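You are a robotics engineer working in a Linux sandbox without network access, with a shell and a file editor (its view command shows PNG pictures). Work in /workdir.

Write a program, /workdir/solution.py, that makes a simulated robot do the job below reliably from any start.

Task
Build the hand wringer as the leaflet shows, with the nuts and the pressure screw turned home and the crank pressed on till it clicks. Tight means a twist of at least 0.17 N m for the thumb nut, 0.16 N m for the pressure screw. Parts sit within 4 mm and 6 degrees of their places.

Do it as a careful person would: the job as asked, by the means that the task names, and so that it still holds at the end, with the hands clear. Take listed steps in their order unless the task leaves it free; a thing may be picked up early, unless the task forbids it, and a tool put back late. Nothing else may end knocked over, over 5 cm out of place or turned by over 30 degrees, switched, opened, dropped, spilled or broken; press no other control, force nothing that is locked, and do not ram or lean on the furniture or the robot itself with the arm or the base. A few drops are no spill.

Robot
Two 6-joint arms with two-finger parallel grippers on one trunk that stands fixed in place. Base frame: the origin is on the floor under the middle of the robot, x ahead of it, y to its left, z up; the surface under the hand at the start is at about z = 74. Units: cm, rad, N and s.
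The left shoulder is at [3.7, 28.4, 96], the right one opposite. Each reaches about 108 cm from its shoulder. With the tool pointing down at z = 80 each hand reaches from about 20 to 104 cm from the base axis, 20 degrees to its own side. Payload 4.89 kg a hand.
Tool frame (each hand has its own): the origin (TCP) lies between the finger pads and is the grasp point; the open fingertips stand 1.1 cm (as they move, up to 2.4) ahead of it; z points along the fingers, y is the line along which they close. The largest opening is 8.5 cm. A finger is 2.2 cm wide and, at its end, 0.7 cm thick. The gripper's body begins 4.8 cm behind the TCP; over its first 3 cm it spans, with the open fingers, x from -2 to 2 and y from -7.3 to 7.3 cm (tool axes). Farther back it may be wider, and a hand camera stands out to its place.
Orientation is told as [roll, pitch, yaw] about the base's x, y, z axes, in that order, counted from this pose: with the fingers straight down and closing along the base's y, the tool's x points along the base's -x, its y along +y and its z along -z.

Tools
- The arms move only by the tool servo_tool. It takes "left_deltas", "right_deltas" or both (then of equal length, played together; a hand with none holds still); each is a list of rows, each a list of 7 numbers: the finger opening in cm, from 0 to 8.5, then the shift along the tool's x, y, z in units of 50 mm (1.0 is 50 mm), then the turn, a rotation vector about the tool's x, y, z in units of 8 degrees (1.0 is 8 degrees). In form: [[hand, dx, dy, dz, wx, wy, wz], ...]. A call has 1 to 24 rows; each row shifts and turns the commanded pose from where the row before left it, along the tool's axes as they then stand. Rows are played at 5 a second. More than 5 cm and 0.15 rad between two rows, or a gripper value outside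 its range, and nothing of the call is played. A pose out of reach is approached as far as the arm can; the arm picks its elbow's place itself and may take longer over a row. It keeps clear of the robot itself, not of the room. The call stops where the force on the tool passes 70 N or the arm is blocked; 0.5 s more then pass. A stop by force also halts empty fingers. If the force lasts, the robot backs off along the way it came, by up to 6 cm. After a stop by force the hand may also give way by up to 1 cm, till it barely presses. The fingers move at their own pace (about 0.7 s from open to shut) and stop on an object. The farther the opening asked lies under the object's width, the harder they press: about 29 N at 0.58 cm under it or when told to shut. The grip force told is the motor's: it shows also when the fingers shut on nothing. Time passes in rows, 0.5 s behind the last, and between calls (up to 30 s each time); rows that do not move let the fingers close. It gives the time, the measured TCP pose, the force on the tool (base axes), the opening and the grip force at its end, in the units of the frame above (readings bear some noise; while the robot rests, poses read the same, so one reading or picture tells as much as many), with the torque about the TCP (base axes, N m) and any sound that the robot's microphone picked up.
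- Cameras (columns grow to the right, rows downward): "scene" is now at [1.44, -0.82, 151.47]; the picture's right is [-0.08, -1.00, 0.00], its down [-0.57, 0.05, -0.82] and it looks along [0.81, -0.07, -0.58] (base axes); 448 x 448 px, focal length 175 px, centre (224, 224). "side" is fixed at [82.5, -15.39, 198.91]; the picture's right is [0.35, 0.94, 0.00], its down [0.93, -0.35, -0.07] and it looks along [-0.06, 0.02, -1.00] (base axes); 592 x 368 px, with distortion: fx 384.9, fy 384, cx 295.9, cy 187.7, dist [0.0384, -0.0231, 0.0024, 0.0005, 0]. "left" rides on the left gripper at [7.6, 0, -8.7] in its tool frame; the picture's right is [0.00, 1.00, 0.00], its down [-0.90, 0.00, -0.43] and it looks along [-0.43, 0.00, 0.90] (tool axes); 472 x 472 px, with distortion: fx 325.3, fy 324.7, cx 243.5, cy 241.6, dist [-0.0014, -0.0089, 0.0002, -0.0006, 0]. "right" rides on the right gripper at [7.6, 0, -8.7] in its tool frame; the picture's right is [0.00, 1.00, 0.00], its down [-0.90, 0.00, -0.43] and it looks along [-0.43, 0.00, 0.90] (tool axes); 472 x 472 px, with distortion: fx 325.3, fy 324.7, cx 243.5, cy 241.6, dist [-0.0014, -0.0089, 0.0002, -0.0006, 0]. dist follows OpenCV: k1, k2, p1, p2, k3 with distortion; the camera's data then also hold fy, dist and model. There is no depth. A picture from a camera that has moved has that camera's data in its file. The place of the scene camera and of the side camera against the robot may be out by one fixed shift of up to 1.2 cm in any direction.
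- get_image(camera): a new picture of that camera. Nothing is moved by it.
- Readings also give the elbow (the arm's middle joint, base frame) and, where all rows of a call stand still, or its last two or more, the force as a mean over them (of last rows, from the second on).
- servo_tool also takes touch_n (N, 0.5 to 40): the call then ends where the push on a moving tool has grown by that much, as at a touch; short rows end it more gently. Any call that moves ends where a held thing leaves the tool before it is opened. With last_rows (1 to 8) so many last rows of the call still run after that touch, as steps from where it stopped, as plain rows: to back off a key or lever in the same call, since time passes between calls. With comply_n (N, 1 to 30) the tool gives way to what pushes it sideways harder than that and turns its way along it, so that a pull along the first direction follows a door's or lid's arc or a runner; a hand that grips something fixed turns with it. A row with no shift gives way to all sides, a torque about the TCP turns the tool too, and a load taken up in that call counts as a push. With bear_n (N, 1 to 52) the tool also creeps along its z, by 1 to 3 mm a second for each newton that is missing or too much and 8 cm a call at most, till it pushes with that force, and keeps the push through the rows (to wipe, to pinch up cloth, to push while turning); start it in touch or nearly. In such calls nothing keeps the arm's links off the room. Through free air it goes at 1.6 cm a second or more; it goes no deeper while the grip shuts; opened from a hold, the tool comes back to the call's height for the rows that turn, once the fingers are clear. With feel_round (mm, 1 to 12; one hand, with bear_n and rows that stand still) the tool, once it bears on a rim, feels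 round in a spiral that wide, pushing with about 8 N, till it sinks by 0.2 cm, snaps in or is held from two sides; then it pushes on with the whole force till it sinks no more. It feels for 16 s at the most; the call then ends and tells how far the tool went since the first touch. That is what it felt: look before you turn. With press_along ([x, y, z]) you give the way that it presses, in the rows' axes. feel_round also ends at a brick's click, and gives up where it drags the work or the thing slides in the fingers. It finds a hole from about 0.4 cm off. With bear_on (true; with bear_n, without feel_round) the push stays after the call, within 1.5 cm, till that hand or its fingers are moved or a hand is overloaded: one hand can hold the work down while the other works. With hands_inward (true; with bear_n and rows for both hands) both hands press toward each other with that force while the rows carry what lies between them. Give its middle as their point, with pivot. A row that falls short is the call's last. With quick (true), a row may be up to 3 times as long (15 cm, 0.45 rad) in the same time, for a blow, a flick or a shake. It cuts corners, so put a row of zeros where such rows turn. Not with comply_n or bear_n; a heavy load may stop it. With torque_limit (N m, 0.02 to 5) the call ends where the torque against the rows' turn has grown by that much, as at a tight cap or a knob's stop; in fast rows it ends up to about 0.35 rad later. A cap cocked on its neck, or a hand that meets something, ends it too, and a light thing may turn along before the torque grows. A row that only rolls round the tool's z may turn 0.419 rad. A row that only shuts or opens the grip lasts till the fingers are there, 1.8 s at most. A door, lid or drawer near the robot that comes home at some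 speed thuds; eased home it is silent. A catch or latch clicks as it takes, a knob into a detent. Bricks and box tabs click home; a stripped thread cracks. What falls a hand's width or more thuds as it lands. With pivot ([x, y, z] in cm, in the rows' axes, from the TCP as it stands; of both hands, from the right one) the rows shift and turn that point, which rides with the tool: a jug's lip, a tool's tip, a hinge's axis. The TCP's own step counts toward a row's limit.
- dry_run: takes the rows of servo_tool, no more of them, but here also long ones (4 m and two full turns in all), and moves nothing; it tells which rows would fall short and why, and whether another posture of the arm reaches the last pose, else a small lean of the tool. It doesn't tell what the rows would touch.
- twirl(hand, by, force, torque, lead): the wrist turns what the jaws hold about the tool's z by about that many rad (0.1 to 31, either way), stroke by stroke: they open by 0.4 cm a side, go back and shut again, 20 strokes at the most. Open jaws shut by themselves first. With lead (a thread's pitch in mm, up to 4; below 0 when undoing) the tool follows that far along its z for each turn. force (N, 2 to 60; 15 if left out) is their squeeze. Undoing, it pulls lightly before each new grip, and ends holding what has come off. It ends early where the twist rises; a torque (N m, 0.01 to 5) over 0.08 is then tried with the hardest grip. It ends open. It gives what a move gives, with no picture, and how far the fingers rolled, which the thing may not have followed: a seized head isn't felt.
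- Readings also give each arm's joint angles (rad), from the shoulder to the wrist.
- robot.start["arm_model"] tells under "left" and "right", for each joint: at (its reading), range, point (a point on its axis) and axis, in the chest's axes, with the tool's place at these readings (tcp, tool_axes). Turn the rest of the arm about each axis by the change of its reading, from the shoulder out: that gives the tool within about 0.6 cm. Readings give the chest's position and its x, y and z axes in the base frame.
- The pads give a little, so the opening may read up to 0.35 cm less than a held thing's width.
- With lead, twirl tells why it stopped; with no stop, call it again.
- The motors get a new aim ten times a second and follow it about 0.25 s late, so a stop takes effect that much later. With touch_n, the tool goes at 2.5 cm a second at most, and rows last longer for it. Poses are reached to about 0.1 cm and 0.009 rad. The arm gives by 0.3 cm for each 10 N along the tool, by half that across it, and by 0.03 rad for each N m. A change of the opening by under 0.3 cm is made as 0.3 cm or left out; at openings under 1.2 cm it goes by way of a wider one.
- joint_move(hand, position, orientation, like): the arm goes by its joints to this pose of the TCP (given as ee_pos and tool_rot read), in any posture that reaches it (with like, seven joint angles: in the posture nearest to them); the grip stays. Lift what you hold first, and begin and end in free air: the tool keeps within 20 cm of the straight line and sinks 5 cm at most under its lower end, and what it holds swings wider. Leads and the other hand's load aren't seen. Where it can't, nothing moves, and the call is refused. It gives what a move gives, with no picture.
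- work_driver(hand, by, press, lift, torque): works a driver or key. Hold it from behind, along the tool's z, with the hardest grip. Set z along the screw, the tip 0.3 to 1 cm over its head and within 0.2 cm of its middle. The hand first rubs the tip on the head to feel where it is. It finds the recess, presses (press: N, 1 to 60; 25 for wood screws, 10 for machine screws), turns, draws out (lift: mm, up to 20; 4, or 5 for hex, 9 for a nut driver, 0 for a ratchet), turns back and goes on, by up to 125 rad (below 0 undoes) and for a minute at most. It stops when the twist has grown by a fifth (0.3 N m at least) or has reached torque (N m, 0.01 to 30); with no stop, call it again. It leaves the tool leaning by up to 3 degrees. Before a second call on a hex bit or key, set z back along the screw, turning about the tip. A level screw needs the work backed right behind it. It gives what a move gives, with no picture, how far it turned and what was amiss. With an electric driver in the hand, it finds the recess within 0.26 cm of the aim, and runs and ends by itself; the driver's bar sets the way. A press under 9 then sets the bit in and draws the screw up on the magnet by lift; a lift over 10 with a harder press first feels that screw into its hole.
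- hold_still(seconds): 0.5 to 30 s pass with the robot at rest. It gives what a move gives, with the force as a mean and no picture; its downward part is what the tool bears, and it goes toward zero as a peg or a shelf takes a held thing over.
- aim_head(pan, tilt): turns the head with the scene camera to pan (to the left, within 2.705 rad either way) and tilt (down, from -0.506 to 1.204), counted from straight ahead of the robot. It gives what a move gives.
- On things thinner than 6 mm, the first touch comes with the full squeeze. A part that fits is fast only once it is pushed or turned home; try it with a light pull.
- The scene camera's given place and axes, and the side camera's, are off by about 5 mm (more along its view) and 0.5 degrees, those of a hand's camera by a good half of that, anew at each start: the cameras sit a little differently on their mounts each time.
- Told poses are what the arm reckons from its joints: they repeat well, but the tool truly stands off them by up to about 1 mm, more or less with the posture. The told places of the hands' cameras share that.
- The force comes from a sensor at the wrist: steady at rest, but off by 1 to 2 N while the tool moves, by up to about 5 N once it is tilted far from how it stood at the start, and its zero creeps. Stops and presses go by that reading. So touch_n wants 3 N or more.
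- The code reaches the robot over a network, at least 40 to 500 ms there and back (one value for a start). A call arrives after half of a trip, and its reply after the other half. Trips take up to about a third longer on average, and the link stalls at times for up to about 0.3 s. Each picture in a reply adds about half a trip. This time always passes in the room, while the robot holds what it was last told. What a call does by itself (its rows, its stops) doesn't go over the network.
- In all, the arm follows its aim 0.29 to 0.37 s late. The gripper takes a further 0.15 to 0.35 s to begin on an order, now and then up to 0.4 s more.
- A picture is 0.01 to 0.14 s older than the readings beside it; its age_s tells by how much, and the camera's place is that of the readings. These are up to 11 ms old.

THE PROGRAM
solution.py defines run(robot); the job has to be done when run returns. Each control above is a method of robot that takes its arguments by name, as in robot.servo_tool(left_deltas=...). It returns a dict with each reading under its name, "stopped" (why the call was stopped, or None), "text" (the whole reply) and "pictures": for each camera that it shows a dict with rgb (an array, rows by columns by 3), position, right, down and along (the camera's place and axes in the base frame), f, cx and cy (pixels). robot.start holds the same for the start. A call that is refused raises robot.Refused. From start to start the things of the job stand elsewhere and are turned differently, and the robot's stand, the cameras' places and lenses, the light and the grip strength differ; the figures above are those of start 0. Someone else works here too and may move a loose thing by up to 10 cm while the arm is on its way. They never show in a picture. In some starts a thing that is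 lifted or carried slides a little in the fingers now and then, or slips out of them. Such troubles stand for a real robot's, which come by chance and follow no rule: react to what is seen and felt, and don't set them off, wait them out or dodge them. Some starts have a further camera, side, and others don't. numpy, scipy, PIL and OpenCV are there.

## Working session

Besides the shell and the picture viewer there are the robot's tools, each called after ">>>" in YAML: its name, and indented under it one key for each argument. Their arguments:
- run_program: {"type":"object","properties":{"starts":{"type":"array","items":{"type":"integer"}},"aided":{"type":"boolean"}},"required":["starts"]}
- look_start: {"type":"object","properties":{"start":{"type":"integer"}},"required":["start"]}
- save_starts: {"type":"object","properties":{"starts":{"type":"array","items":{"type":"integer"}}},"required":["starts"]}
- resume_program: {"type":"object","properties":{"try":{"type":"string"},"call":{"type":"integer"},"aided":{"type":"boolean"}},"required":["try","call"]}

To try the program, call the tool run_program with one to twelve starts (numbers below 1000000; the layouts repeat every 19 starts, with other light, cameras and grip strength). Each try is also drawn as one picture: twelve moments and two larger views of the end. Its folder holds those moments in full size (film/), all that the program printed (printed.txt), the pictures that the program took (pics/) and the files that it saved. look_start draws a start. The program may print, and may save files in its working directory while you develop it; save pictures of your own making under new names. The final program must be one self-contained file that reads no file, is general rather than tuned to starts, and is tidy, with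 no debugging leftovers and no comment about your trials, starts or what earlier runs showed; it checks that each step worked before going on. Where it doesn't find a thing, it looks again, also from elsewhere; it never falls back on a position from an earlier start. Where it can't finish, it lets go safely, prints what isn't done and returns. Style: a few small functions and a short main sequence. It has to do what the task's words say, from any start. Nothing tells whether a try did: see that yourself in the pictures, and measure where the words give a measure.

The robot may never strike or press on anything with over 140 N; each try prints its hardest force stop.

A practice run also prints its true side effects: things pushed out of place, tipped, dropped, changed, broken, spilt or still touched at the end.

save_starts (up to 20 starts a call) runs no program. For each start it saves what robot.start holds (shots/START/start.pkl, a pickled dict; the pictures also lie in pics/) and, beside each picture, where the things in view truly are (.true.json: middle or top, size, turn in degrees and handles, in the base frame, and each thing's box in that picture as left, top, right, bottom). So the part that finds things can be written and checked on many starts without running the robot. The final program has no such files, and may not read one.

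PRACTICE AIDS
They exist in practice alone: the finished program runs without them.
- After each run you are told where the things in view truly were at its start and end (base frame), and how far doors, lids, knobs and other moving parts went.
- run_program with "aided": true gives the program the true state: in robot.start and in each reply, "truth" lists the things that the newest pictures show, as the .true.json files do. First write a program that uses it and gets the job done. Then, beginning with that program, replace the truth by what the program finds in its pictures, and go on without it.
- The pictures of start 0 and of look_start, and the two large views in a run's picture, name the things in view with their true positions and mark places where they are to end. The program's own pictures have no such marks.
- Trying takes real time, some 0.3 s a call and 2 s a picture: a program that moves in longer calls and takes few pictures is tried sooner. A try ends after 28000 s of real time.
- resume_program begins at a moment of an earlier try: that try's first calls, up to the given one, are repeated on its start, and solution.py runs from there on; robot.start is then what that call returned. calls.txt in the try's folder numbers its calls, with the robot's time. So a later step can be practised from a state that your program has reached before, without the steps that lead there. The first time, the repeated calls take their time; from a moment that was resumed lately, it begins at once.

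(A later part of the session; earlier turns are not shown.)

```bash
cd /workdir && cat src/e_search.py
```

```text
# ---------------------------------------------------------------- finding things on the table

CELL, BINS = 0.2, 8


def tint(rgb):
    """Brightness, redness and blueness, such that the light's colour and strength only add to them."""
    r, g, b = np.moveaxis(np.log(np.asarray(rgb, np.float32) + 12), -1, 0)
    return np.stack([g, r - g, b - g], -1)


def colours(view, uv):
    """The colours at these pixels, without the camera's colour cast."""
    return (cv2.remap(view.rgb, uv.astype(np.float32), None, cv2.INTER_LINEAR) + 12) * view.hand.gain - 12


def tints(view, points):
    return tint(colours(view, view.project(points)[None])[0])


def template(shape, rest, count=48):
    """Points and directions along those low and level edges of a resting shape that show from above."""
    eye = apply(inv(rest), (3, 2, 400))
    seen = shape.facing(eye)
    seen = seen[~shape.hides(eye, shape.points[seen], 0.01) & (np.abs(shape.along[seen] @ rest[2, :3]) < 0.35)
                & (apply(rest, shape.points[seen])[:, 2] < 9)]
    points, along = apply(rest, shape.points[seen]), shape.along[seen] @ rest[:3, :3].T
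    chosen, distance = [], 1e3 + points[:, 2]
    while len(chosen) < min(count, len(seen)):
        chosen.append(distance.argmax())
        distance = np.minimum(distance, np.linalg.norm((points - points[chosen[-1]])[:, :2], axis=1))
    return points[chosen], np.arctan2(along[chosen, 1], along[chosen, 0])


def clear_edges(picture):
    """For each direction, how clear an edge of that direction runs through each pixel (0 to 1)."""
    gx, gy = (cv2.Scharr(picture, -1, *d) / 32 for d in ((1, 0), (0, 1)))
    xx, xy, yy = (np.einsum("ijc,ijc->ij", a, b) for a, b in ((gx, gx), (gx, gy), (gy, gy)))
    angles = np.arange(BINS, dtype=np.float32)[:, None, None] * PI / BINS
    across = np.sqrt(np.abs(xx * np.sin(angles) ** 2 - xy * np.sin(2 * angles) + yy * np.cos(angles) ** 2))
    clearness = np.maximum(across - np.roll(across, BINS // 2, axis=0) - 2, 0)
    return clearness / (clearness + 8)


class Chart:
    """What some views show of a patch of the table, redrawn as seen from straight above."""

    def __init__(self, bench, views, outlines):
        self.bench, self.views, self.low, self.layers = bench, views, np.vstack(outlines).min(0), {}
        self.size = 8 * np.ceil((np.vstack(outlines).max(0) - self.low) / CELL / 8).astype(int)
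        self.inside = self.mask(outlines, 7)
        self.hiding = [(shape, T) for shape, T in bench.obstacles() if shape.high[2] > 15]
        nodes = np.stack(np.meshgrid(*map(np.arange, self.size // 8)), -1)
        self.nodes = np.insert(self.low + CELL * (3.5 + 8 * nodes), 2, bench.table, axis=2)

    def mask(self, outlines, border):
        cells = np.zeros(self.size[::-1], np.uint8)
        for outline in outlines:
            cv2.fillConvexPoly(cells, np.int32((outline - self.low) / CELL), 1)
        return cv2.erode(cells, np.ones((border, border)), borderValue=0)

    def patches(self, cells, width):
        """The rectangles round those patches of cells that are wider than this, the largest first."""
        cells = cv2.morphologyEx(np.uint8(cells), cv2.MORPH_OPEN, np.ones((int(width / CELL),) * 2))
        contours = sorted(cv2.findContours(cells, cv2.RETR_EXTERNAL, cv2.CHAIN_APPROX_SIMPLE)[0], key=cv2.contourArea)
        return [np.float32(self.low + CELL * cv2.boxPoints(cv2.minAreaRect(c))) for c in contours[::-1]]

    def redrawn(self, height):
        """For each view: the cells that it covers, its picture of the plane at that height, and where that holds."""
        nodes = self.nodes + height * Z
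        for view in self.views:
            free = np.uint8(view.clear(nodes.reshape(-1, 3), self.hiding).reshape(nodes.shape[:2]))
            x, y, w, h = cv2.boundingRect(free)
            if w > 2 and h > 2:
                uv = cv2.resize(view.project(nodes[y:y + h, x:x + w]).astype(np.float32), None, fx=8, fy=8)
                valid = cv2.resize(np.float32(free[y:y + h, x:x + w]), None, fx=8, fy=8) > 0.6
                valid[:5] = valid[-5:] = valid[:, :5] = valid[:, -5:] = False
                yield np.s_[..., 8 * y:8 * (y + h), 8 * x:8 * (x + w)], colours(view, uv), valid

    def mean(self, height, measure, depth=1):
        """A measure of the pictures of the plane at that height, as a mean over the views."""
        total, count = np.zeros((depth, *self.size[::-1]), np.float32), np.full(self.size[::-1], 0.3, np.float32)
        for cells, picture, valid in self.redrawn(height):
            total[cells] += valid * measure(picture)
            count[cells] += valid
        return total / count

    def table_top(self):
        """The outline of the table top, and the outlines of the bulky things on it."""
        share = self.mean(0, lambda picture: np.linalg.norm((tint(picture) - tint(WOOD)) * (0.1, 1.5, 1), axis=2) < 0.17)[0]
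        rim = self.patches(share > 0.5, 2)[0]
        bulky = self.patches((share < 0.6) & self.mask([rim], 9), 7)
        return rim, [patch + 4 * unit(patch - patch.mean(0)) for patch in bulky]

    def layer(self, height):
        """For each direction and cell: how clearly the views agree on an edge at that height."""
        if height not in self.layers:
            self.layers[height] = self.mean(height, clear_edges, BINS) * self.inside
        return self.layers[height]

    def scan(self, shape, rest, count):
        """The likeliest poses of a resting shape."""
        points, directions = template(shape, rest)
        (width, height), (best, best_yaw) = self.size, np.zeros((2, *self.size[::-1]), np.float32)
        for yaw in np.arange(0, 2 * PI, 0.4 / np.linalg.norm(points[:, :2], axis=1).max()):
            total = np.zeros_like(best)
            for point, direction in zip(apply(spin(Z, yaw), points), directions + yaw):
                edges = self.layer(round(2 * point[2]) / 2)[round(direction * BINS / PI) % BINS]
                (left, up), (right, down) = (np.clip(np.round(s * point[:2] / CELL), 0, self.size).astype(int) for s in (1, -1))
                total[down:height - up, right:width - left] += edges[up:height - down, left:width - right]
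            best_yaw[total > best] = yaw
            best = np.maximum(best, total)
        for _ in range(count):
            cell = cv2.minMaxLoc(best)[3]
            cv2.circle(best, cell, int(2.0 / CELL), 0, -1)
            yield pose((*(self.low + CELL * np.array(cell)), self.bench.table), best_yaw[cell[::-1]] * Z) @ rest

    def examine(self, kind, T):
        """How well a thing of this kind explains what the views show near this pose, and its exact pose."""
        inner, centre = apply(T, kind.shape.inner), apply(T, kind.shape.centre)
        shown = [(view, view.clear(inner, self.hiding)) for view in self.views]
        shown = sorted((s for s in shown if s[1].mean() > 0.4),
                       key=lambda s: np.linalg.norm(s[0].pose[:3, 3] - centre) / s[1].mean())[:5]
        if not shown:
            return 0.0, T
        seen = sorted((tints(view, inner[free]).mean(0) for view, free in shown), key=lambda shade: shade[0])
        off = np.median(seen[:3] if kind in BRASS else seen, axis=0) - tint(kind.colour)
        likeness = np.exp(-0.5 * np.sum(np.square(off / ((1.0, 0.25, 0.55) if kind in BRASS else (0.5, 0.13, 0.3)))))
        if likeness < 0.3:
            return 0.0, T
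        spread = [0.2, 0.2, 0.04, 0.002, 0.002, 0.25 / kind.shape.radius]
        fit = Fit([(view, kind.shape) for view, _ in shown], T, shift(*centre), spread, self.hiding, tries=1)
        kind.debug = getattr(kind, "debug", []) + [(fit.score, likeness, off, len(shown), fit.pose)]  # dev
        return fit.score * likeness, fit.pose

    def long_end(self, T):
        """The drive roller's pose, turned so that its long shaft is at the end where the views show more steel."""
        def steel(P):
            tip = apply(P, box(np.linspace(13.7, 15.2, 8), (-0.15, 0.15), (0,)))
            seen = [tints(view, tip[view.clear(tip, self.hiding)]) for view in self.views if view.clear(tip, self.hiding).any()]
            return np.median(np.vstack(seen) @ (0, -1, 1)) if seen else -1
        note("steel", [round(float(steel(T @ turn)), 2) for turn in HALF_TURNS])  # dev
        return max((T @ turn for turn in HALF_TURNS), key=steel)

    def find(self, rests, least=0.25):
        """Adds the things that are still missing on the bench, given pairs of a kind and a way to rest."""
        found = [(*self.examine(kind, T), kind) for kind, rest in rests if self.bench.missing(kind)
                 for T in self.scan(kind.shape, rest, 14)]
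        for merit, T, kind in sorted(found, key=lambda f: -f[0]):
            others = self.bench.obstacles(*self.bench.loose(CRADLE, *[STAND] * (kind is SCREW)))
            if merit > least and self.bench.missing(kind) and clearance([(kind.shape, T)], others) > -0.35:
                self.bench.things.append(Thing(kind, self.long_end(T) if kind is DRIVE_ROLLER else T))
                note("found", kind.name, round(merit, 2), fmt(T))  # dev


def balance(hand, views):
    """Sets the gains of a hand's camera so that the table top has the colour WOOD in its views."""
    seen = np.vstack([view.rgb[:300:6, ::6].reshape(-1, 3) for view in views if view.hand is hand] + [WOOD])
    wood = np.array(WOOD)
    for width in 0.3, 0.15, 0.1, 0.1:
        wood = np.median(seen[np.linalg.norm((tint(seen) - tint(wood)) * (0.2, 1.5, 1), axis=1) < width], axis=0)
    hand.gain = np.float32((np.array(WOOD) + 12) / (wood + 12))


def rectangle(low, high):
    return np.float32([low, (high[0], low[1]), high, (low[0], high[1])])


def overviews(bench, xs, ys):
    """Pictures from straight above a grid of places, taken in a zigzag."""
    places = [np.array([x, y, bench.table]) for k, y in enumerate(ys) for x in xs[::(-1) ** k]]
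    return [bench.look_from(place + 44 * Z, place) for place in places]


def close_views(bench, T):
    """Two slanting pictures of a place, from its left and its right."""
    return [bench.look_from(T[:3, 3] + (-8, side, 22), T[:3, 3]) for side in (11, -11)]


def find_parts(bench, views, patch):
    """Looks for all missing parts: first as they are laid out, then as they may have fallen."""
    chart = Chart(bench, views, [patch])
    chart.find([(kind, rest) for kind in [STAND, *PARTS] for rest in kind.usual_rests])
    chart.find([(kind, rest) for kind in PARTS for rest in kind.rests], 0.3)
    for frame in bench.loose(FRAME):
        base = np.float32(apply(frame.pose, np.c_[rectangle((-13.5, -7), (13.5, 7)), np.zeros(4)])[:, :2])
        Chart(bench, views, [base]).find([(kind, raised(rest, BASE_TOP)) for kind in PARTS for rest in kind.rests], 0.33)


def survey(bench):
    """Finds the table and all things on it. A second round looks from other places for what is missing."""
    views = []
    for xs, ys in ((46, 68, 90), (60, 40, 20, 4, -4, -24, -44, -64)), ((40, 57, 79, 96), (-74, -54, -34, -14, 12, 32, 52)):
        views += overviews(bench, xs, ys)
        for hand in bench.hands:
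            balance(hand, views)
        bench.rim, bulky = Chart(bench, views, [rectangle((20, -110), (145, 110))]).table_top()
        Chart(bench, views, bulky or [bench.rim]).find([(FRAME, np.eye(4)), (LEAFLET, np.eye(4))])
        find_parts(bench, views, bench.rim)
        if not any(map(bench.missing, [FRAME, *PARTS])):
            break
    if bench.missing(FRAME):
        raise Trouble("the frame is nowhere to be seen")
    bench.frame, rollers = bench.loose(FRAME)[0], bench.loose(DRIVE_ROLLER, TOP_ROLLER)
    if len(rollers) == 2 and bench.missing(CRADLE):
        middle = (rollers[0].pose + rollers[1].pose)[:2, 3] / 2
        bench.things.append(Thing(CRADLE, pose((*middle, bench.table), yaw_of(rollers[0].pose) * Z)))


def find_front(bench):
    """Turns the frame's axes so that its lettered side is the front."""
    for T in sorted((bench.frame.pose @ turn for turn in HALF_TURNS), key=lambda T: apply(T, -Y)[0]):
        try:
            view = bench.look_from(apply(T, (0, -24, 26)), apply(T, (0, -7, 1)))
        except Trouble:
            continue
        T = Fit([(view, FRAME.shape)], T, T, [0.2, 0.2, 0.1, 0.002, 0.002, 0.005], bench.obstacles(bench.frame)).pose
        edge = apply(T, box(np.arange(-11, 11, 0.1), (-7,), (0.8, 0.95, 1.1)))
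        light, free = tints(view, edge)[:, :2].sum(1), view.clear(edge, bench.obstacles(bench.frame))
        middle = np.abs(apply(inv(T), edge)[:, 0]) < 5
        if free[middle].mean() > 0.5 and free[~middle].any():
            contrast = np.percentile(light[free & middle], 85) - np.median(light[free & ~middle])
            note("lettering", round(contrast, 2))  # dev
            if (contrast > 0.3) != (T[:3, 1] @ bench.frame.pose[:3, 1] > 0):
                bench.frame.pose = bench.frame.pose @ spin(Z, PI)
            return
    raise Trouble("the frame's lettering can't be seen")


def look_again(bench, lost):
    """Finds a lost thing near its last place, or else anywhere, and brings its neighbours up to date."""
    bench.things.remove(lost)
    x, y = lost.pose[:2, 3]
    near = overviews(bench, np.clip((x - 11, x + 11), 40, 96), (y + 11, y - 11))
    patch = cv2.intersectConvexConvex(rectangle((x - 22, y - 22), (x + 22, y + 22)), bench.rim)[1]
    if patch is not None:
        stale = [thing for thing in bench.loose(*PARTS) if np.abs(thing.pose[:2, 3] - (x, y)).max() < 17
                 and all(hand.held is not thing for hand in bench.hands)]
        bench.things = [thing for thing in bench.things if thing not in stale]
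        find_parts(bench, near, patch[:, 0])
        for thing in stale:
            if bench.missing(thing.kind) and clearance([(thing.shape, thing.pose)], bench.obstacles()) > -0.35:
                bench.things.append(thing)
    if bench.missing(lost.kind):
        survey(bench)


def find_frame(bench):
    """Measures the frame's pose afresh from above, also if it has been moved."""
    T = bench.frame.pose
    views = [bench.look_from(apply(T, (x, 0, 44)) - 10 * X, apply(T, (x, 0, 0))) for x in (-9, 9)]
    others = bench.obstacles(bench.frame)
    fit = Fit([(view, FRAME.shape) for view in views], T, T, [0.6, 0.6, 0.03, 0.001, 0.001, 0.03], others, 5)
    score, T = fit.score, fit.pose
    if score < 0.35:
        chart = Chart(bench, views, [rectangle(T[:2, 3] - 28, T[:2, 3] + 28)])
        chart.hiding = []
        score, T = max((chart.examine(FRAME, P) for P in chart.scan(FRAME.shape, np.eye(4), 6)), key=lambda f: f[0])
    note("frame", round(score, 2), fmt(T))  # dev
    if score < 0.2:
        raise Trouble("the frame can't be made out")
    bench.frame.pose = min((T @ turn for turn in HALF_TURNS), key=lambda P: gap(P, bench.frame.pose)[1])
```

```bash
cd /workdir && cat src/f_handling.py
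```

```text
# ---------------------------------------------------------------- planning how to carry a part

LEANS = (0, 0.2, -0.2, 0.4, -0.4, 0.6, -0.6, 0.8, -0.8, 1.0, -1.0, 1.17, -1.17)


def span(width, skew):
    """The opening at which the pads meet a thing of this width that lies askew between them."""
    return (width + 2.0 * np.abs(np.sin(skew))) / np.cos(skew)


class Grip:
    """One way to take a part that lies at T: `tool` is the pose of the tool in the part's axes."""

    def __init__(self, hand, T, pinch, flip, lean, skew=0.0):
        point, axis, self.width = pinch
        point, across = apply(T, point), apply(spin(Z, skew), flip * T[:3, :3] @ axis)
        tips = max(point[2] - 0.8, hand.bench.table + 0.12)
        tool = shift(*point[:2], tips + 0.8 * np.cos(lean) + 1.1 * abs(np.sin(lean)))
        tool[:3, :3] = np.array([unit(np.cross(across, Z)), across, unit(Z - across[2] * across)]).T
        self.hand, self.pinch, self.lean, self.skew = hand, pinch, lean, skew
        self.tool = inv(T) @ tool @ spin(Y, lean) @ DOWN @ shift(z=0.8 - fingertip(self.width))
        self.wide = min(8.5, span(self.width, skew) + 1.4)


def grips(bench, kind, T, skew):
    """The grips with which an arm can reach a part at this pose, each with its awkwardness."""
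    for hand, pinch, flip, lean in itertools.product(bench.hands, kind.pinches, (1, -1), LEANS):
        if abs(T[2, :3] @ pinch[1]) < 0.3:
            grip, best = Grip(hand, T, pinch, flip, lean, skew), kind.pinches[0]
            cost = abs(lean) + 0.1 * np.linalg.norm(pinch[0] - best[0]) + 1.5 * (pinch[2] != best[2])
            cost += strain(hand, T @ grip.tool) + strain(hand, raised(T @ grip.tool, 5))
            if cost < np.inf:
                yield cost, grip


class Aim:
    """Where a part is to go: the poses that will do, the way in (a shift back from them), and the tool's most tilt."""

    def __init__(self, goals, entry, tilt=1.2, offset=np.inf):
        self.goals, self.entry, self.tilt, self.offset = goals, entry, tilt, offset


def plan_carry(bench, thing, start, aim, skew=0.0):
    """The handiest grip that takes the thing up at the start and in to one of the goals, and that goal; or None."""
    options, others = [], bench.obstacles(thing)
    for cost, grip in grips(bench, thing.kind, start, skew):
        for goal in aim.goals if abs(grip.pinch[0][0]) < aim.offset else ():
            put = goal @ grip.tool
            tilt = np.arccos(np.clip(-put[2, 2], -1, 1))
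            if tilt < aim.tilt:
                options.append((cost + tilt + 2.5 * np.arccos(min(1, goal[2, 2])) + strain(grip.hand, put)
                                + strain(grip.hand, shift(*aim.entry) @ put), grip, goal))
    options = sorted((o for o in options if o[0] < np.inf), key=lambda o: o[0])

    @functools.lru_cache(maxsize=None)
    def takes(grip, need):
        way = [raised(start @ grip.tool, height) for height in (0, 2, 5)]
        nearly_shut = hand_shape(round(grip.width + 0.25, 1))
        return (grip.hand.can_pass(way, grip.wide, others + [(thing.shape, start)], need)
                and (skew or clearance([(nearly_shut, grip.tool)], [(thing.shape, np.eye(4))]) > -0.03))

    for need in 0.3, 0.05:
        for _, grip, goal in options:
            way = [shift(*share * aim.entry) @ goal @ grip.tool for share in np.linspace(0, 1, 5)]
            if takes(grip, need) and grip.hand.can_pass(way, grip.width + 0.6, others, need):
                return grip, goal
    return None


def free_places(bench, thing, rest, near, avoid=(), count=6):
    """Some poses, in a few handy spots near the given one, in which the thing can lie with room round it."""
    low = bench.rim.min(0) - 20
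    free = cv2.fillConvexPoly(np.zeros((200, 200), np.uint8), np.int32(bench.rim - low), 1)
    for shape, T in [*bench.obstacles(thing), *avoid]:
        outline = cv2.convexHull(np.int32(np.round(apply(T, shape.corners)[:, :2] - low)))
        cv2.polylines(cv2.fillConvexPoly(free, outline, 0), [outline], True, 0, 8 if shape.high[2] > 15 else 1)
    room, spots = cv2.distanceTransform(free, cv2.DIST_L2, 5), []
    footprints = [(turn, np.int32(np.round(apply(turn @ rest, thing.shape.probes)[:, :2]))) for turn in turns(Z, 8)]
    for cell in sorted(np.argwhere(room > 4)[:, ::-1], key=lambda cell: np.linalg.norm(cell + low - near)):
        spot = shift(*(cell + low), bench.table)
        if len(spots) < count and all(np.linalg.norm(cell - other) > 8 for other in spots) \
                and min(Posture(hand.side, spot @ DOWN).stretch for hand in bench.hands) < 76:
            fitting = [turn for turn, cells in footprints if room[tuple((cells + cell).T[::-1])].min() > 3]
            spots += [cell] * bool(fitting)
            yield from (spot @ turn @ rest for turn in fitting)


def plan_stopover(bench, thing, aim, near, avoid=()):
    """A carry to a free place from which the thing can go on to its aim, if any; failing that, to any free place."""
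    places = [place for rest in thing.kind.rests for place in free_places(bench, thing, rest, near, avoid)
              if thing.kind is not SCREW or abs(place[2, 2]) < 0.5]
    fallback = None
    for skew in 0, 0.2, -0.2, 0.4, -0.4, 0.6, -0.6:
        for place in places:
            carry = plan_carry(bench, thing, thing.pose, Aim([place], 4 * Z), skew)
            if carry and (aim is None or plan_carry(bench, thing, place, aim)):
                return carry
            fallback = fallback or carry
        if fallback:
            break
    return fallback


# ---------------------------------------------------------------- picking up and putting down

ON_TABLE = 0.3, 0.3, 0.03, 0.002, 0.002, 0.06
STEADY = 0.12, 0.12, 0.08, 0.002, 0.002, 0.015
FIRMLY_HELD = 0.07, 0.04, 0.07, 0.01, 0.012, 0.015
LOOSELY_HELD = 0.35, 0.06, 0.35, 0.02, 0.12, 0.04


def sight(bench, thing, views, spread):
    """Fits a thing that should be near its last known pose."""
    T = bench.place_of(thing)
    spread = np.array(spread) * np.r_[[1] * 5, min(1, 4 / thing.shape.radius)]
    fit = Fit([(view, thing.shape) for view in views], T, shift(*T[:3, 3]), spread, bench.obstacles(thing))
    note("sight", thing.kind.name, fit.step.round(3), round(fit.score, 2), round(fit.evidence), fmt(fit.pose), 'ends', round(fit.end_score, 2), round(getattr(fit, 'end_length', 0)))  # dev
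    show(thing.kind.name, views[-1], [(thing.shape, fit.pose)], others=bench.obstacles(thing))  # dev
    return fit


def sight_frame(bench, *views):
    """The frame's pose as these views have it."""
    fit = sight(bench, bench.frame, views, STEADY)
    if fit.evidence > 40 and fit.score < 0.2:
        raise Trouble("the frame isn't where it was", bench.frame)
    bench.frame.pose = between(bench.frame.pose, fit.pose, 0.5)
    return fit.pose


def sight_held(hand, view):
    """Finds how the held thing now sits between the fingers, which it may have slid in. Tells whether it could."""
    thing, pads = hand.held, view.tool @ shift(z=fingertip(view.opening) - 0.8)
    firm, loose = (Fit([(view, thing.shape)], view.tool @ hand.hold, pads, s) for s in (FIRMLY_HELD, LOOSELY_HELD))
    fit = loose if loose.score > firm.score + 0.08 else firm
    note("held", thing.kind.name, *[(f.step.round(2).tolist(), round(f.score, 2)) for f in (firm, loose)], "SLID" * (fit is loose))  # dev
    show("held", view, [(thing.shape, fit.pose)])  # dev
    if fit.score > 0.15:
        thing.pose, hand.hold = fit.pose, inv(view.tool) @ fit.pose
    return fit.score > 0.15


def short_of(hand, goal, way):
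    return (goal[:3, 3] - hand.pose[:3, 3]) @ way


def lower(hand, goal, thing):
    """Lowers the open fingers toward a thing, feeling for anything in their way."""
    stopped = hand.play(line(hand.aim, raised(goal, 2), 0.5) + line(raised(goal, 2), goal, 0.5), touch_n=6)
    if stopped and short_of(hand, goal, -Z) > 0.3:
        hand.move(raised(hand.aim, 4))
        raise Trouble(f"the fingers touched something on the way to the {thing.kind.name}", thing)


def close_on(hand, take, grip, thing):
    """Lowers the open fingers round a thing and shuts them on it."""
    lower(hand, take, thing)
    hand.gripped = hand.grip(grip.width - 1.0)
    if not grip.width - 0.6 < hand.gripped < span(grip.width, grip.skew) + 0.3:
        hand.grip(min(8.5, max(grip.wide, hand.gripped + 0.7)))
        hand.move(raised(hand.aim, 5))
        raise Trouble(f"the fingers missed the {thing.kind.name}", thing)


def spot(bench, hand, thing):
    """Measures where a loose thing lies, with the hand that is about to take it."""
    fit = sight(bench, thing, [hand.look()], ON_TABLE)
    if fit.score < 0.25 or fit.end_score < 0.2:
        raise Trouble(f"the {thing.kind.name} isn't where it was", thing)
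    thing.pose = fit.pose


def pick(bench, thing, grip):
    """Takes a loose thing up, after one look at the whole of it and a last one from just above it."""
    hand = grip.hand
    hand.travel(hand.within_reach(raised(thing.pose @ grip.tool, 6 + 0.5 * thing.shape.radius)), grip.wide)
    spot(bench, hand, thing)
    lower(hand, raised(thing.pose @ grip.tool, 3), thing)
    spot(bench, hand, thing)
    close_on(hand, thing.pose @ grip.tool, grip, thing)
    skews, point = np.linspace(0, grip.skew, 9), apply(thing.pose, grip.pinch[0])
    turned = grip.skew - skews[np.argmin(np.abs(span(grip.width, skews) - 0.15 - hand.gripped))]
    hand.held, hand.hold = thing, inv(hand.pose) @ pose(point, turned * Z) @ shift(*-point) @ thing.pose
    hand.move(raised(hand.aim, 4), 1.0)


def let_go(hand, away, seat=None):
    """Opens the fingers a little and draws them away by a shift."""
    thing, hand.held = hand.held, None
    thing.seat = seat
    hand.grip(hand.reading("opening") + 0.8)
    hand.move(shift(*away) @ hand.aim, 1.5, touch_n=10)


def put_down(bench, hand, place):
    """Sets the held thing down on the table."""
    thing = hand.held
    hand.travel(raised(place @ inv(hand.hold), 4))
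    sight_held(hand, hand.look())
    target = place @ inv(hand.hold)
    hand.move(raised(target, 1.5), 0.6, touch_n=5) or hand.move(raised(target, -0.3), 0.2, touch_n=4)
    if short_of(hand, target, -Z) > 0.8:
        hand.move(raised(hand.aim, 4))
        raise Trouble(f"something is in the way of putting the {thing.kind.name} down")
    let_go(hand, 5 * Z)
    thing.pose = place


def move_aside(bench, thing, aim, near, avoid=()):
    carry = plan_stopover(bench, thing, aim, near, avoid)
    if not carry:
        raise Trouble(f"no hand can get the {thing.kind.name} to a better place", thing)
    note("stopover", thing.kind.name, carry[0].hand.name, (carry[0].lean, carry[0].skew), fmt(thing.pose), "->", fmt(carry[1]))  # dev
    pick(bench, thing, carry[0])
    put_down(bench, carry[0].hand, carry[1])


def fetch(bench, kind, aim):
    """Picks up a part with a grip that can take it to its aim, if need be after setting it down on the way."""
    for _ in range(4):
        if not bench.loose(kind):
            survey(bench)
        things = sorted(bench.loose(kind), key=lambda thing: gap(thing.pose, aim.goals[0])[0])
        if not things:
            raise Trouble(f"no {kind.name} is to be seen")
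        for thing in things:
            carry = plan_carry(bench, thing, thing.pose, aim)
            if carry:
                note("carry", kind.name, carry[0].hand.name, carry[0].lean, carry[0].pinch[0], fmt(carry[1] @ carry[0].tool))  # dev
                pick(bench, thing, carry[0])
                return carry[0].hand, carry[1]
        move_aside(bench, things[0], aim, (55, 0.7 * aim.goals[0][1, 3] + 0.3 * things[0].pose[1, 3]))
    raise Trouble(f"no grip takes the {kind.name} to its place")


def press(hand, goal, way, limit, done):
    """Pushes toward the goal, step by step, till `done` or the force passes the limit. Gives the distance left."""
    idle, left = hand.reading("wrist_force"), short_of(hand, goal, way)
    for _ in range(45):
        before, step = left, np.clip(left, 0.25, 1.0 if limit > 30 else 0.25)
        stopped = hand.play([shift(*way * step * share) @ hand.aim for share in (0.5, 1)])
        left, force = short_of(hand, goal, way), (idle - hand.reading("wrist_force")) @ way
        note("   press", round(left, 2), (hand.reading("wrist_force") - idle).round(1))  # dev
        if stopped or force > limit or left < -0.6 or done(left, before - left, force):
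            break
    return left


def bottomed(left, headway, force):
    return left < 0.3 and headway < 0.1 and force > 6


def empty_hand(bench, hand):
    """Puts what the hand holds down on a free spot."""
    thing = hand.held
    rest = min(thing.kind.rests, key=lambda rest: -rest[2, :3] @ thing.pose[2, :3])
    level = Rotation.align_vectors([Z], [thing.pose[:3, :3] @ rest[2, :3]])[0].as_matrix() @ thing.pose[:3, :3]
    places = [P for P in free_places(bench, thing, rest, thing.pose[:2, 3] - (15, 0)) if strain(hand, P @ inv(hand.hold)) < 3]
    for place in sorted(places, key=lambda P: -np.trace(P[:3, :3].T @ level))[:8]:
        with contextlib.suppress(Trouble):
            return put_down(bench, hand, place)
        if not hand.held:
            break
    raise Trouble(f"the {thing.kind.name} couldn't be put down", None if hand.held else thing)


def recover(bench, trouble):
    """After a trouble: frees the hands and brings what is known up to date."""
    for hand in bench.hands:
        hand.aim = hand.pose
        if hand.held:
            empty_hand(bench, hand)
    if trouble.thing in bench.loose(*PARTS):
        look_again(bench, trouble.thing)
    elif bench.frame:
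        find_frame(bench)


def insist(bench, step, *arguments):
    """Does a step; after any trouble it tidies up and tries again, a few times."""
    trouble = None
    for _ in range(6):
        try:
            if trouble:
                recover(bench, trouble)
            return step(bench, *arguments)
        except bench.robot.Refused as refusal:
            trouble = Trouble(f"a move was refused ({refusal})")
        except Trouble as new:
            trouble = new
        print(f"Trouble: {trouble}.")
        note("TROUBLE", trouble, bench.reply["time_s"])  # dev
    raise trouble
```

```bash
cd /workdir && cat src/g_frame.py src/h_steps.py src/i_main.py
```

```text
# ---------------------------------------------------------------- bringing the frame within easy reach

NUT_SEATS = [shift(11.2 * x, 2.45 * y, 20.4) for x, y in ((1, 1), (-1, -1), (-1, 1), (1, -1))]
WORK_ROOM = Shape([box((-15, 25), (-9.5, 9.5), (1.2, 20))], step=1.0)


def tipped_board(side, tilt):
    """The pose of a feed board on its pins while it is still tipped up about its outer edge."""
    return shift(0, 8.15 * side, 8.3) @ spin(X, -side * tilt) @ shift(y=-2.1 * side)


def handy(bench, F, fixtures, margin):
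    """Whether the hands can do the steps that reach farthest with the frame at this pose."""
    places = [raised(seat, 5) for seat in NUT_SEATS] + [shift(z=27)]
    places += [shift(0, 2 * side, 4.5) @ tipped_board(side, 0.28) for side in (1, -1)]
    return clearance([(WORK_ROOM, F)], fixtures) > margin - 0.5 and all(
        any(Posture(hand.side, T).stretch < 78.7 - margin and hand.room(T, 5.0, fixtures) > 1 + margin
            for hand in bench.hands for T in (F @ place @ turn @ DOWN for turn in HALF_TURNS)) for place in places)


def plan_move(bench):
    """The nearest handy pose of the frame, the room needed to get there, and the parts that lie in that room."""
    start, parts, best = bench.frame.pose, bench.loose(*PARTS), None
    fixtures = [(thing.shape, thing.pose) for thing in bench.loose(LEAFLET, CRADLE, STAND)]
    spare = [min(1.0, clearance([(FRAME.shape, start)], [fixture]) - 0.2) for fixture in fixtures]
    for move in sorted(itertools.product(np.arange(0, -26, -2), np.arange(-10, 11, 2)), key=np.linalg.norm):
        F, length = shift(*move) @ start, np.linalg.norm(move)
        if (best is None or length < best[0]) and handy(bench, F, fixtures, min(length, 1.2)):
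            swept = [(FRAME.shape, T) for T in line(start, F, 1.5)]
            if all(clearance(swept, [fixture], 1.0) >= need for fixture, need in zip(fixtures, spare)):
                blocking = [part for part in parts if length and (clearance(swept, [(part.shape, part.pose)]) < 1.0
                                                                  or clearance(swept[-1:], [(part.shape, part.pose)]) < 2.0)]
                if best is None or length + 5 * len(blocking) < best[0]:
                    best = length + 5 * len(blocking), F, swept + [(WORK_ROOM, F)], blocking
    if best is None:
        raise Trouble("there is no place on the table where the frame is within reach")
    return best[1:]


def frame_grips(bench, F):
    """For each hand a grip on one of the frame's two nearest brackets that also serves at the pose F."""
    start, found = bench.frame.pose, {}
    nearest = sorted(FRAME.pinches, key=lambda pinch: apply(start, pinch[0])[0])[:2]
    built = [(FRAME.shape, np.eye(4))] + [(thing.shape, thing.seat) for thing in bench.things if thing.seat is not None]
    others = [(thing.shape, thing.pose) for thing in bench.loose(LEAFLET, CRADLE, STAND, *PARTS)]
    for hand, pinch in zip(bench.hands, sorted(nearest, key=lambda pinch: -apply(start, pinch[0])[1])):
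        options = [Grip(hand, start, pinch, flip, lean) for flip in (1, -1) for lean in LEANS]
        options = [grip for grip in options if all(
            hand.can_pass([raised(T @ grip.tool, height) for height in (0, 2, 5)], grip.wide,
                          others + [(shape, T @ seat) for shape, seat in built], 0.2)
            for T in (start, F))]
        found[hand] = sorted(options, key=lambda grip: abs(grip.lean) + sum(strain(hand, T @ grip.tool) for T in (start, F)))
    for pair in itertools.product(*found.values()):
        bodies = [[(hand_shape(grip.wide), start @ grip.tool)] for grip in pair]
        if clearance(*bodies) > 2 and all(grip.hand.room(start @ grip.tool, grip.wide, body) > 1
                                          for grip, body in zip(pair, bodies[::-1])):
            return pair
    raise Trouble("the two hands can't get hold of the frame")


def wheel_frame(bench, F):
    """Lifts the frame's near side a little with both hands, draws it to the pose F and lets it down."""
    frame, pair = bench.frame, frame_grips(bench, F)
    for grip in pair:
        grip.hand.travel(raised(frame.pose @ grip.tool, 5), grip.wide, alone=grip is pair[0])
    takes = [sight_frame(bench, grip.hand.look()) @ grip.tool for grip in pair]
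    try:
        for grip, take in zip(pair, takes):
            close_on(grip.hand, take, grip, frame)
        near = (pair[0].pinch[0] + pair[1].pinch[0]) * (0.5, 0.5, 0)
        edge = -np.sign(near) * (13.0, 6.5, 0)
        tipped = pose(edge, unit(np.cross(near, Z)) * 0.8 / np.linalg.norm(near - edge)) @ shift(*-edge)
        stops = [frame.pose, frame.pose @ tipped, F @ tipped, F]
        holds = {grip.hand: inv(frame.pose) @ grip.hand.aim for grip in pair}
        for A, B in zip(stops, stops[1:]):
            if bench.play({hand: [T @ hold for T in line(A, B, 0.4)] for hand, hold in holds.items()}):
                raise Trouble("the frame met something on its way", frame)
            frame.pose = B
    finally:
        for grip in pair:
            grip.hand.grip(grip.wide)
        bench.play({hand: [raised(hand.aim, height) for height in (1, 2, 3, 4, 5)] for hand in bench.hands})


def place_frame(bench):
    """Sees to it that the frame stands where the hands can do all steps, moving parts out of its way first."""
    for _ in range(len(PARTS)):
        F, room, blocking = plan_move(bench)
        note("frame plan", fmt(bench.frame.pose), "->", fmt(F), [t.kind.name for t in blocking])  # dev
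        if gap(F, bench.frame.pose)[0] < 1:
            return
        for part in blocking:
            move_aside(bench, part, None, part.pose[:2, 3], room)
        wheel_frame(bench, F)
        find_frame(bench)
    raise Trouble("the frame doesn't stay where it is put")


# ---------------------------------------------------------------- the steps of the leaflet

SLOT_MOUTH, SCREW_START, NUT_START = 18.58, 20.2, 21.0
SCREW_PITCH, TIGHT = 0.4, 0.25
SEATED = 0.1, 0.1, 0.25, 0.02, 0.02, 0.02
STANDING = 0.15, 0.15, 0.25, 0.05, 0.05, 0.2


def line_up(bench, hand, seat, back):
    """Holds the part off its seat by a shift, looks at both, and gives the tool's pose that seats it."""
    hand.travel(shift(*back) @ bench.frame.pose @ seat @ inv(hand.hold))
    view = hand.look()
    if not sight_held(hand, view):
        raise Trouble(f"the {hand.held.kind.name} sits askew in the fingers")
    return sight_frame(bench, view) @ seat @ inv(hand.hold)


def bring(bench, kind, seats, entry, slack=0.3, hover=1.5 * Z, **limits):
    """Fetches a part and lowers it onto one of the seats. Gives the hand, which still holds it, and that seat."""
    goals = [bench.frame.pose @ seat @ turn for seat in seats for turn in kind.alike]
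    back = inv(bench.frame.pose)
    hand, goal = fetch(bench, kind, Aim(goals, entry * Z, **limits))
    for aside, force in (0, 10), (0, 20), (0.2, 10), (-0.2, 10), (0.35, 20), (-0.35, 20):
        target = line_up(bench, hand, back @ goal, entry * Z + hover)
        target = shift(*aside * unit(np.cross(target[:3, 1], Z))) @ target
        hand.move(raised(target, entry), 1.0)
        hand.move(raised(target, 0.6), 0.3, touch_n=4) or hand.move(raised(target, -0.3), 0.12, touch_n=4)
        left = short_of(hand, target, -Z)
        if left > slack:
            left = press(hand, target, -Z, force, lambda left, *_: left < slack / 2)
            hand.move(hand.pose)
        note("brought", kind.name, aside, round(left, 2))  # dev
        if left < slack:
            return hand, back @ goal
        hand.move(raised(target, entry), 1.0)
    raise Trouble(f"the {kind.name} doesn't go in")


def confirm(bench, hand, thing):
    """Looks whether a part sits on its seat, in doubt from two more sides. If not, it counts as loose again."""
    views = [hand.look()]
    truth(bench, thing)  # dev
    for _ in range(2):
        views = views or close_views(bench, bench.place_of(thing))
        sight_frame(bench, *views)
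        fit = sight(bench, thing, views, SEATED)
        if fit.score > 0.25 and np.linalg.norm(fit.step[:3]) < 0.45 and np.linalg.norm(fit.step[3:5]) < 0.09:
            return
        views = None
    thing.pose, thing.seat = fit.pose, None
    raise Trouble(f"the {thing.kind.name} doesn't sit right", thing)


def fit_part(bench, kind, seat, entry):
    if not bench.part_at(kind, seat):
        hand, seat = bring(bench, kind, [seat], entry, offset=4)
        let_go(hand, (entry + 1) * Z, seat)
        confirm(bench, hand, bench.part_at(kind, seat))


def start_bearing(bench, kind, seat):
    """Sets a bearing into its slot, as far as it slides freely while the hand has room."""
    hand, mouth = bring(bench, kind, [raised(seat, SLOT_MOUTH - seat[2, 3])], 2.2, 0.35)
    others, fingers, top = bench.obstacles(hand.held), hand_shape(hand.width + 0.8), hand.pose[2, 3]
    way = list(itertools.takewhile(lambda T: clearance([(fingers, T)], others) > 0.05,
                                   line(hand.aim, raised(hand.aim, seat[2, 3] - SLOT_MOUTH), 0.2)))
    if way and not bench.reply["stopped"]:
        hand.play(way, touch_n=4)
    sunk = top - hand.pose[2, 3]
    note("bearing sank", round(sunk, 2), len(way))  # dev
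    let_go(hand, (sunk + 3) * Z, raised(mouth, -sunk))


def poke(point, yaw, lean, opening):
    """The pose of a leaning tool whose lowest fingertip edge is at the point."""
    return pose(point, yaw * Z) @ spin(Y, lean) @ DOWN @ shift(1.1 * np.sign(lean), 0, -fingertip(opening))


def push_bearing(bench, thing, seat):
    """Pushes a bearing down its slot with the fingertips, one finger on either side of a post."""
    opening, floor = 2.2, thing.shape.high[2] - 0.6 * (thing.kind is not TOP)
    drop, others, options = thing.seat[2, 3] - seat[2, 3], bench.obstacles(thing), []
    above = max(drop + 1.5, 22.5 - seat[2, 3] - floor)
    for hand, yaw, lean in itertools.product(bench.hands, (PI / 2, -PI / 2), (1.0, -1.0, 1.12, -1.12)):
        tool = seat @ poke((0, -0.2 * np.sign(yaw * lean), floor), yaw, lean, opening)
        way = [raised(bench.frame.pose @ tool, height) for height in np.linspace(0, above, 8)]
        if hand.can_pass(way, opening, others, 0.0):
            cost = abs(lean) + strain(hand, way[0]) + strain(hand, way[-1]) + 0.01 * gap(hand.aim, way[-1])[0]
            options.append((cost, hand, tool))
    if not options:
        raise Trouble(f"no hand can get at the {thing.kind.name}")
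    _, hand, tool = min(options, key=lambda option: option[0])
    note("poke", hand.name, fmt(tool), len(options))  # dev
    hand.travel(raised(bench.frame.pose @ tool, above), opening)
    target = sight_frame(bench, hand.look()) @ tool
    hand.move(raised(target, drop + 0.6), 0.5, touch_n=5)
    left = press(hand, target, -Z, 60, bottomed)
    thing.seat = raised(seat, left * (left > 0.4))
    hand.move(raised(hand.pose, 2), 1.0)
    sight(bench, thing, [hand.look()], SEATED)  # dev
    truth(bench, thing)  # dev
    hand.move(raised(target, above), 1.5)
    if abs(left) > 0.4:
        raise Trouble(f"the {thing.kind.name} doesn't come to rest where it should")


def fit_bearing(bench, kind, seat):
    if not bench.part_at(kind, seat):
        start_bearing(bench, kind, seat)
    push_bearing(bench, bench.part_at(kind, seat), seat)


def twirl_nut(bench, hand, by):
    """Turns the nut between the fingers by up to that angle. Gives how far it went, and whether it got tight."""
    axis, rolled = hand.aim, 0.0
    while rolled < abs(by) - 1:
        bench.reply = bench.robot.twirl(hand=hand.name, by=float(np.sign(by) * min(31, abs(by) - rolled)),
                                        lead=float(np.sign(by)), torque=TIGHT)
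        more, stopped = abs(bench.reply["fingers rolled"]), bench.reply["stopped"]
        hand.aim, hand.opening, rolled = hand.pose, float(hand.reading("opening")), rolled + more
        note("twirl", stopped, round(rolled, 1), bench.reply["time_s"], (hand.pose[:3, 3] - axis[:3, 3]).round(2), bench.reply.get("heard"))  # dev
        if stopped or more < 0.5:
            return rolled, "twist" in str(stopped)
        hand.move(pose((*axis[:2, 3], hand.aim[2, 3]), (yaw_of(hand.aim) - yaw_of(axis)) * Z) @ pose(turn=turn_of(axis)))
    return rolled, False


def fit_nut(bench, seat):
    if bench.part_at(NUT, seat):
        return
    hand, start = bring(bench, NUT, [raised(seat, NUT_START - seat[2, 3])], 2.2, 0.35, tilt=0.1)
    nut, hand.held = hand.held, None
    rolled, tight = twirl_nut(bench, hand, 70)
    if not tight or rolled < 25:
        twirl_nut(bench, hand, -rolled - 2)
        hand.held = nut
        hand.gripped = hand.grip(NUT.pinches[0][2] - 1.0)
        hand.move(raised(hand.aim, 3), 0.5)
        raise Trouble("the thumb nut didn't run home")
    nut.seat = raised(start, seat[2, 3] - NUT_START)
    hand.move(raised(hand.aim, 3), 1.0)
    confirm(bench, hand, nut)


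def over_bar(bench, hand, screw):
    """The tool's pose that takes the standing screw by the ends of its bar, with the wrist rolled well back."""
    T = bench.place_of(screw) @ pose(5.21 * Z, PI / 2 * Z) @ DOWN @ shift(z=0.6 - fingertip(5.2))
    roll = Posture(hand.side, T).roll
    return T @ spin(Z, wrap(roll + 0.35, PI) - 0.35 - roll)


def wind(hand, angle, step, **options):
    """Rolls the tool clockwise by the angle and follows the screw's thread."""
    angles = np.linspace(0, angle, 2 + int(angle / step))[1:]
    return hand.play([hand.aim @ pose(SCREW_PITCH * a / (2 * PI) * Z, a * Z) for a in angles] + [], **options)


def screw_stroke(bench, hand, screw, slowly):
    """Gives the screw up to half a turn. Tells whether it is tight."""
    take = over_bar(bench, hand, screw)
    back = Posture(hand.side, take).roll - Posture(hand.side, hand.aim).roll
    hand.play(line(hand.aim, hand.aim @ spin(Z, back / 2), swing=0.4) + line(hand.aim @ spin(Z, back / 2), hand.aim @ spin(Z, back), swing=0.4))
    hand.move(take, 0.5, touch_n=6)
    idle, first, tight = hand.reading("torque")[2], Posture(hand.side, hand.aim).roll, False
    if abs(hand.grip(4.0) - 5.2) > 0.4:
        hand.grip(6.6)
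        raise Trouble("the fingers missed the bar of the pressure screw")
    if wind(hand, 1.3 - first, 0.05 if slowly else 0.13, torque_limit=0.1):
        for _ in range(15):
            wind(hand, 0.025, 0.01)
            tight = hand.reading("torque")[2] - idle > TIGHT
            if tight:
                break
    turned = Posture(hand.side, hand.pose).roll - first
    screw.seat = screw.seat @ pose(-SCREW_PITCH * turned / (2 * PI) * Z, -turned * Z)
    hand.grip(6.5)
    return tight


def fit_screw(bench, seat):
    """Stands the pressure screw in the bridge's hole and turns it home by its bar."""
    if not bench.part_at(SCREW, seat):
        hand, start = bring(bench, SCREW, [raised(seat, SCREW_START - seat[2, 3])], 2.0, 0.5)
        let_go(hand, -4 * hand.aim[:3, 2], raised(start, -0.25))
    screw = bench.part_at(SCREW, seat)
    hand = min(bench.hands, key=lambda hand: strain(hand, raised(over_bar(bench, hand, screw), 3)))
    hand.travel(raised(over_bar(bench, hand, screw), 3), 6.6)
    view = hand.look()
    sight_frame(bench, view)
    fit = sight(bench, screw, [view], STANDING)
    if fit.score < 0.2:
        screw.pose, screw.seat = bench.place_of(screw), None
        raise Trouble("the pressure screw doesn't stand in its hole", screw)
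    screw.seat = pose(screw.seat[:3, 3], yaw_of(inv(bench.frame.pose) @ fit.pose) * Z)
    tight = any(screw_stroke(bench, hand, screw, screw.seat[2, 3] < seat[2, 3] + 0.6) for _ in range(14))
    hand.move(raised(hand.aim, 3), 1.0)
    note("screw", tight, fmt(screw.seat))  # dev
    screw.seat[2, 3] = seat[2, 3]
    if not tight:
        raise Trouble("the pressure screw doesn't get tight")
    confirm(bench, hand, screw)


def fit_board(bench, side):
    """Hooks a feed board over its pins, tipped so that the hand clears the rollers, and lets it down."""
    seat = shift(0, 6.2 * side, 8.25)
    if not bench.part_at(BOARD, seat):
        hand, _ = bring(bench, BOARD, [tipped_board(side, tilt) for tilt in (0.24, 0.28, 0.32)], 1.8, 0.35,
                        hover=2 * side * bench.frame.pose[:3, 1] + 1.2 * Z, offset=4)
        let_go(hand, -4 * hand.aim[:3, 2], seat)
        confirm(bench, hand, bench.part_at(BOARD, seat))


def press_crank(bench, hand, seat):
    """Pushes the held crank onto the shaft. Tells whether it clicked."""
    out = bench.frame.pose[:3, 0]
    for aside in np.array([(0, 0), (0, 0), (0.2, 0), (-0.2, 0), (0, 0.2), (0, -0.2)]):
        target = line_up(bench, hand, shift(0, *aside) @ seat, 3 * out)
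        hand.move(shift(*2.4 * out) @ target, 1.0)
        hand.move(shift(*0.6 * out) @ target, 0.15, touch_n=4)
        if press(hand, target, -out, 14, lambda left, *_: left < 1.0) < 1.0:
            press(hand, target, -out, 50, lambda *_: "snap" in str(bench.reply.get("heard")))
        clicked = "snap" in str(bench.reply.get("heard"))
        hand.move(hand.pose)
        if clicked:
            return True
        hand.move(shift(*3 * out) @ target, 0.4, touch_n=15)
    return False


def fit_crank(bench, seat):
    if not bench.part_at(CRANK, seat):
        F = bench.frame.pose
        hand, goal = fetch(bench, CRANK, Aim([F @ seat @ turn for turn in CRANK.alike], 3 * F[:3, 0]))
        if not press_crank(bench, hand, inv(F) @ goal):
            raise Trouble("the crank doesn't click onto the shaft")
        note("crank released at", fmt(inv(bench.frame.pose) @ hand.held.pose))  # dev
        let_go(hand, -5 * hand.aim[:3, 2], seat)


def hang_crank(bench):
    """Takes the crank's handle between the fingers for a moment, so that it comes to hang straight down."""
    crank = next(thing for thing in bench.things if thing.kind is CRANK)
    T, obstacles = bench.place_of(crank), bench.obstacles()
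    options = [Grip(hand, T, CRANK_HANDLE, flip, lean) for hand in bench.hands for flip in (1, -1) for lean in LEANS]
    options = [grip for grip in options if grip.hand.can_pass([raised(T @ grip.tool, h) for h in (0, 4, 8)], 7, obstacles, 0.3)]
    if not options:
        raise Trouble("no hand can get at the crank's handle")
    grip = min(options, key=lambda grip: abs(grip.lean) + strain(grip.hand, T @ grip.tool))
    hand, grip.wide = grip.hand, 7.0
    hand.travel(raised(T @ grip.tool, 8), grip.wide)
    view = hand.look()
    Fit2 = Fit([(view, crank.shape)], T, T, (0.1, 0.1, 0.1, 0.15, 0.02, 0.02), bench.obstacles(crank)); note("crank hangs", Fit2.step.round(2), Fit2.score)  # dev
    close_on(hand, sight_frame(bench, view) @ crank.seat @ grip.tool, grip, crank)
    hand.grip(4.0)
    hand.move(raised(hand.aim, 8), 1.5)
    Fit2 = Fit([(hand.look(), crank.shape)], T, T, (0.1, 0.1, 0.1, 0.15, 0.02, 0.02), bench.obstacles(crank)); note("crank hangs", Fit2.step.round(2), Fit2.score)  # dev


# ---------------------------------------------------------------- the job

def get_ready(bench):
    """Lifts the hands clear of the table, parks them and calibrates their cameras."""
    for hand in bench.hands:
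        hand.move(hand.within_reach(raised(hand.aim, max(0, bench.table + 38 - hand.aim[2, 3]))))
        hand.park()
        if not hand.calibrate():
            raise Trouble(f"the {hand.name} camera doesn't make out its fingers")


def clear_hands(bench):
    for hand in bench.hands:
        hand.aim = hand.pose
        if hand.held:
            empty_hand(bench, hand)
    for hand in sorted(bench.hands, key=lambda hand: abs(hand.aim[1, 3])):
        hand.park()


STEPS = [
    ("checking the cameras", get_ready),
    ("finding the parts", survey),
    ("finding the frame's front", find_front),
    ("drip pan", fit_part, PAN, shift(z=1.55), 3.0),
    *[("bronze bearing", fit_bearing, BRONZE, shift(x, 0, 7.0)) for x in (11.2, -11.2)],
    ("drive roller", fit_part, DRIVE_ROLLER, shift(z=8.8), 12.5),
    *[("middle bearing", fit_bearing, MIDDLE, shift(x, 0, 8.85)) for x in (11.2, -11.2)],
    ("top roller", fit_part, TOP_ROLLER, shift(z=12.65), 9.0),
    *[("top bearing", fit_bearing, TOP, shift(x, 0, 12.7)) for x in (11.2, -11.2)],
    ("leaf spring", fit_part, SPRING, shift(z=14.45), 7.5),
    ("thrust cup", fit_part, CUP, shift(z=17.05), 1.5),
    ("bridge", fit_part, BRIDGE, shift(z=19.2), 3.3),
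    ("setting the frame within reach", place_frame),
    *[("thumb nut", fit_nut, seat) for seat in NUT_SEATS],
    ("pressure screw", fit_screw, shift(z=18.43)),
    *[("feed board", fit_board, side) for side in (1, -1)],
    ("crank", fit_crank, shift(15.35, 0, 8.8)),
    ("hanging the crank straight", hang_crank),
]


def run(robot):
    bench, done = Bench(robot), 0
    try:
        for _, step, *arguments in STEPS:
            insist(bench, step, *arguments)
            done += 1
            save(bench, done)  # dev
        print("The wringer is built.")
    except Trouble:
        print("Not done: " + ", ".join(name for name, *_ in STEPS[done:]) + ".")
    with contextlib.suppress(Trouble):
        insist(bench, clear_hands)
```

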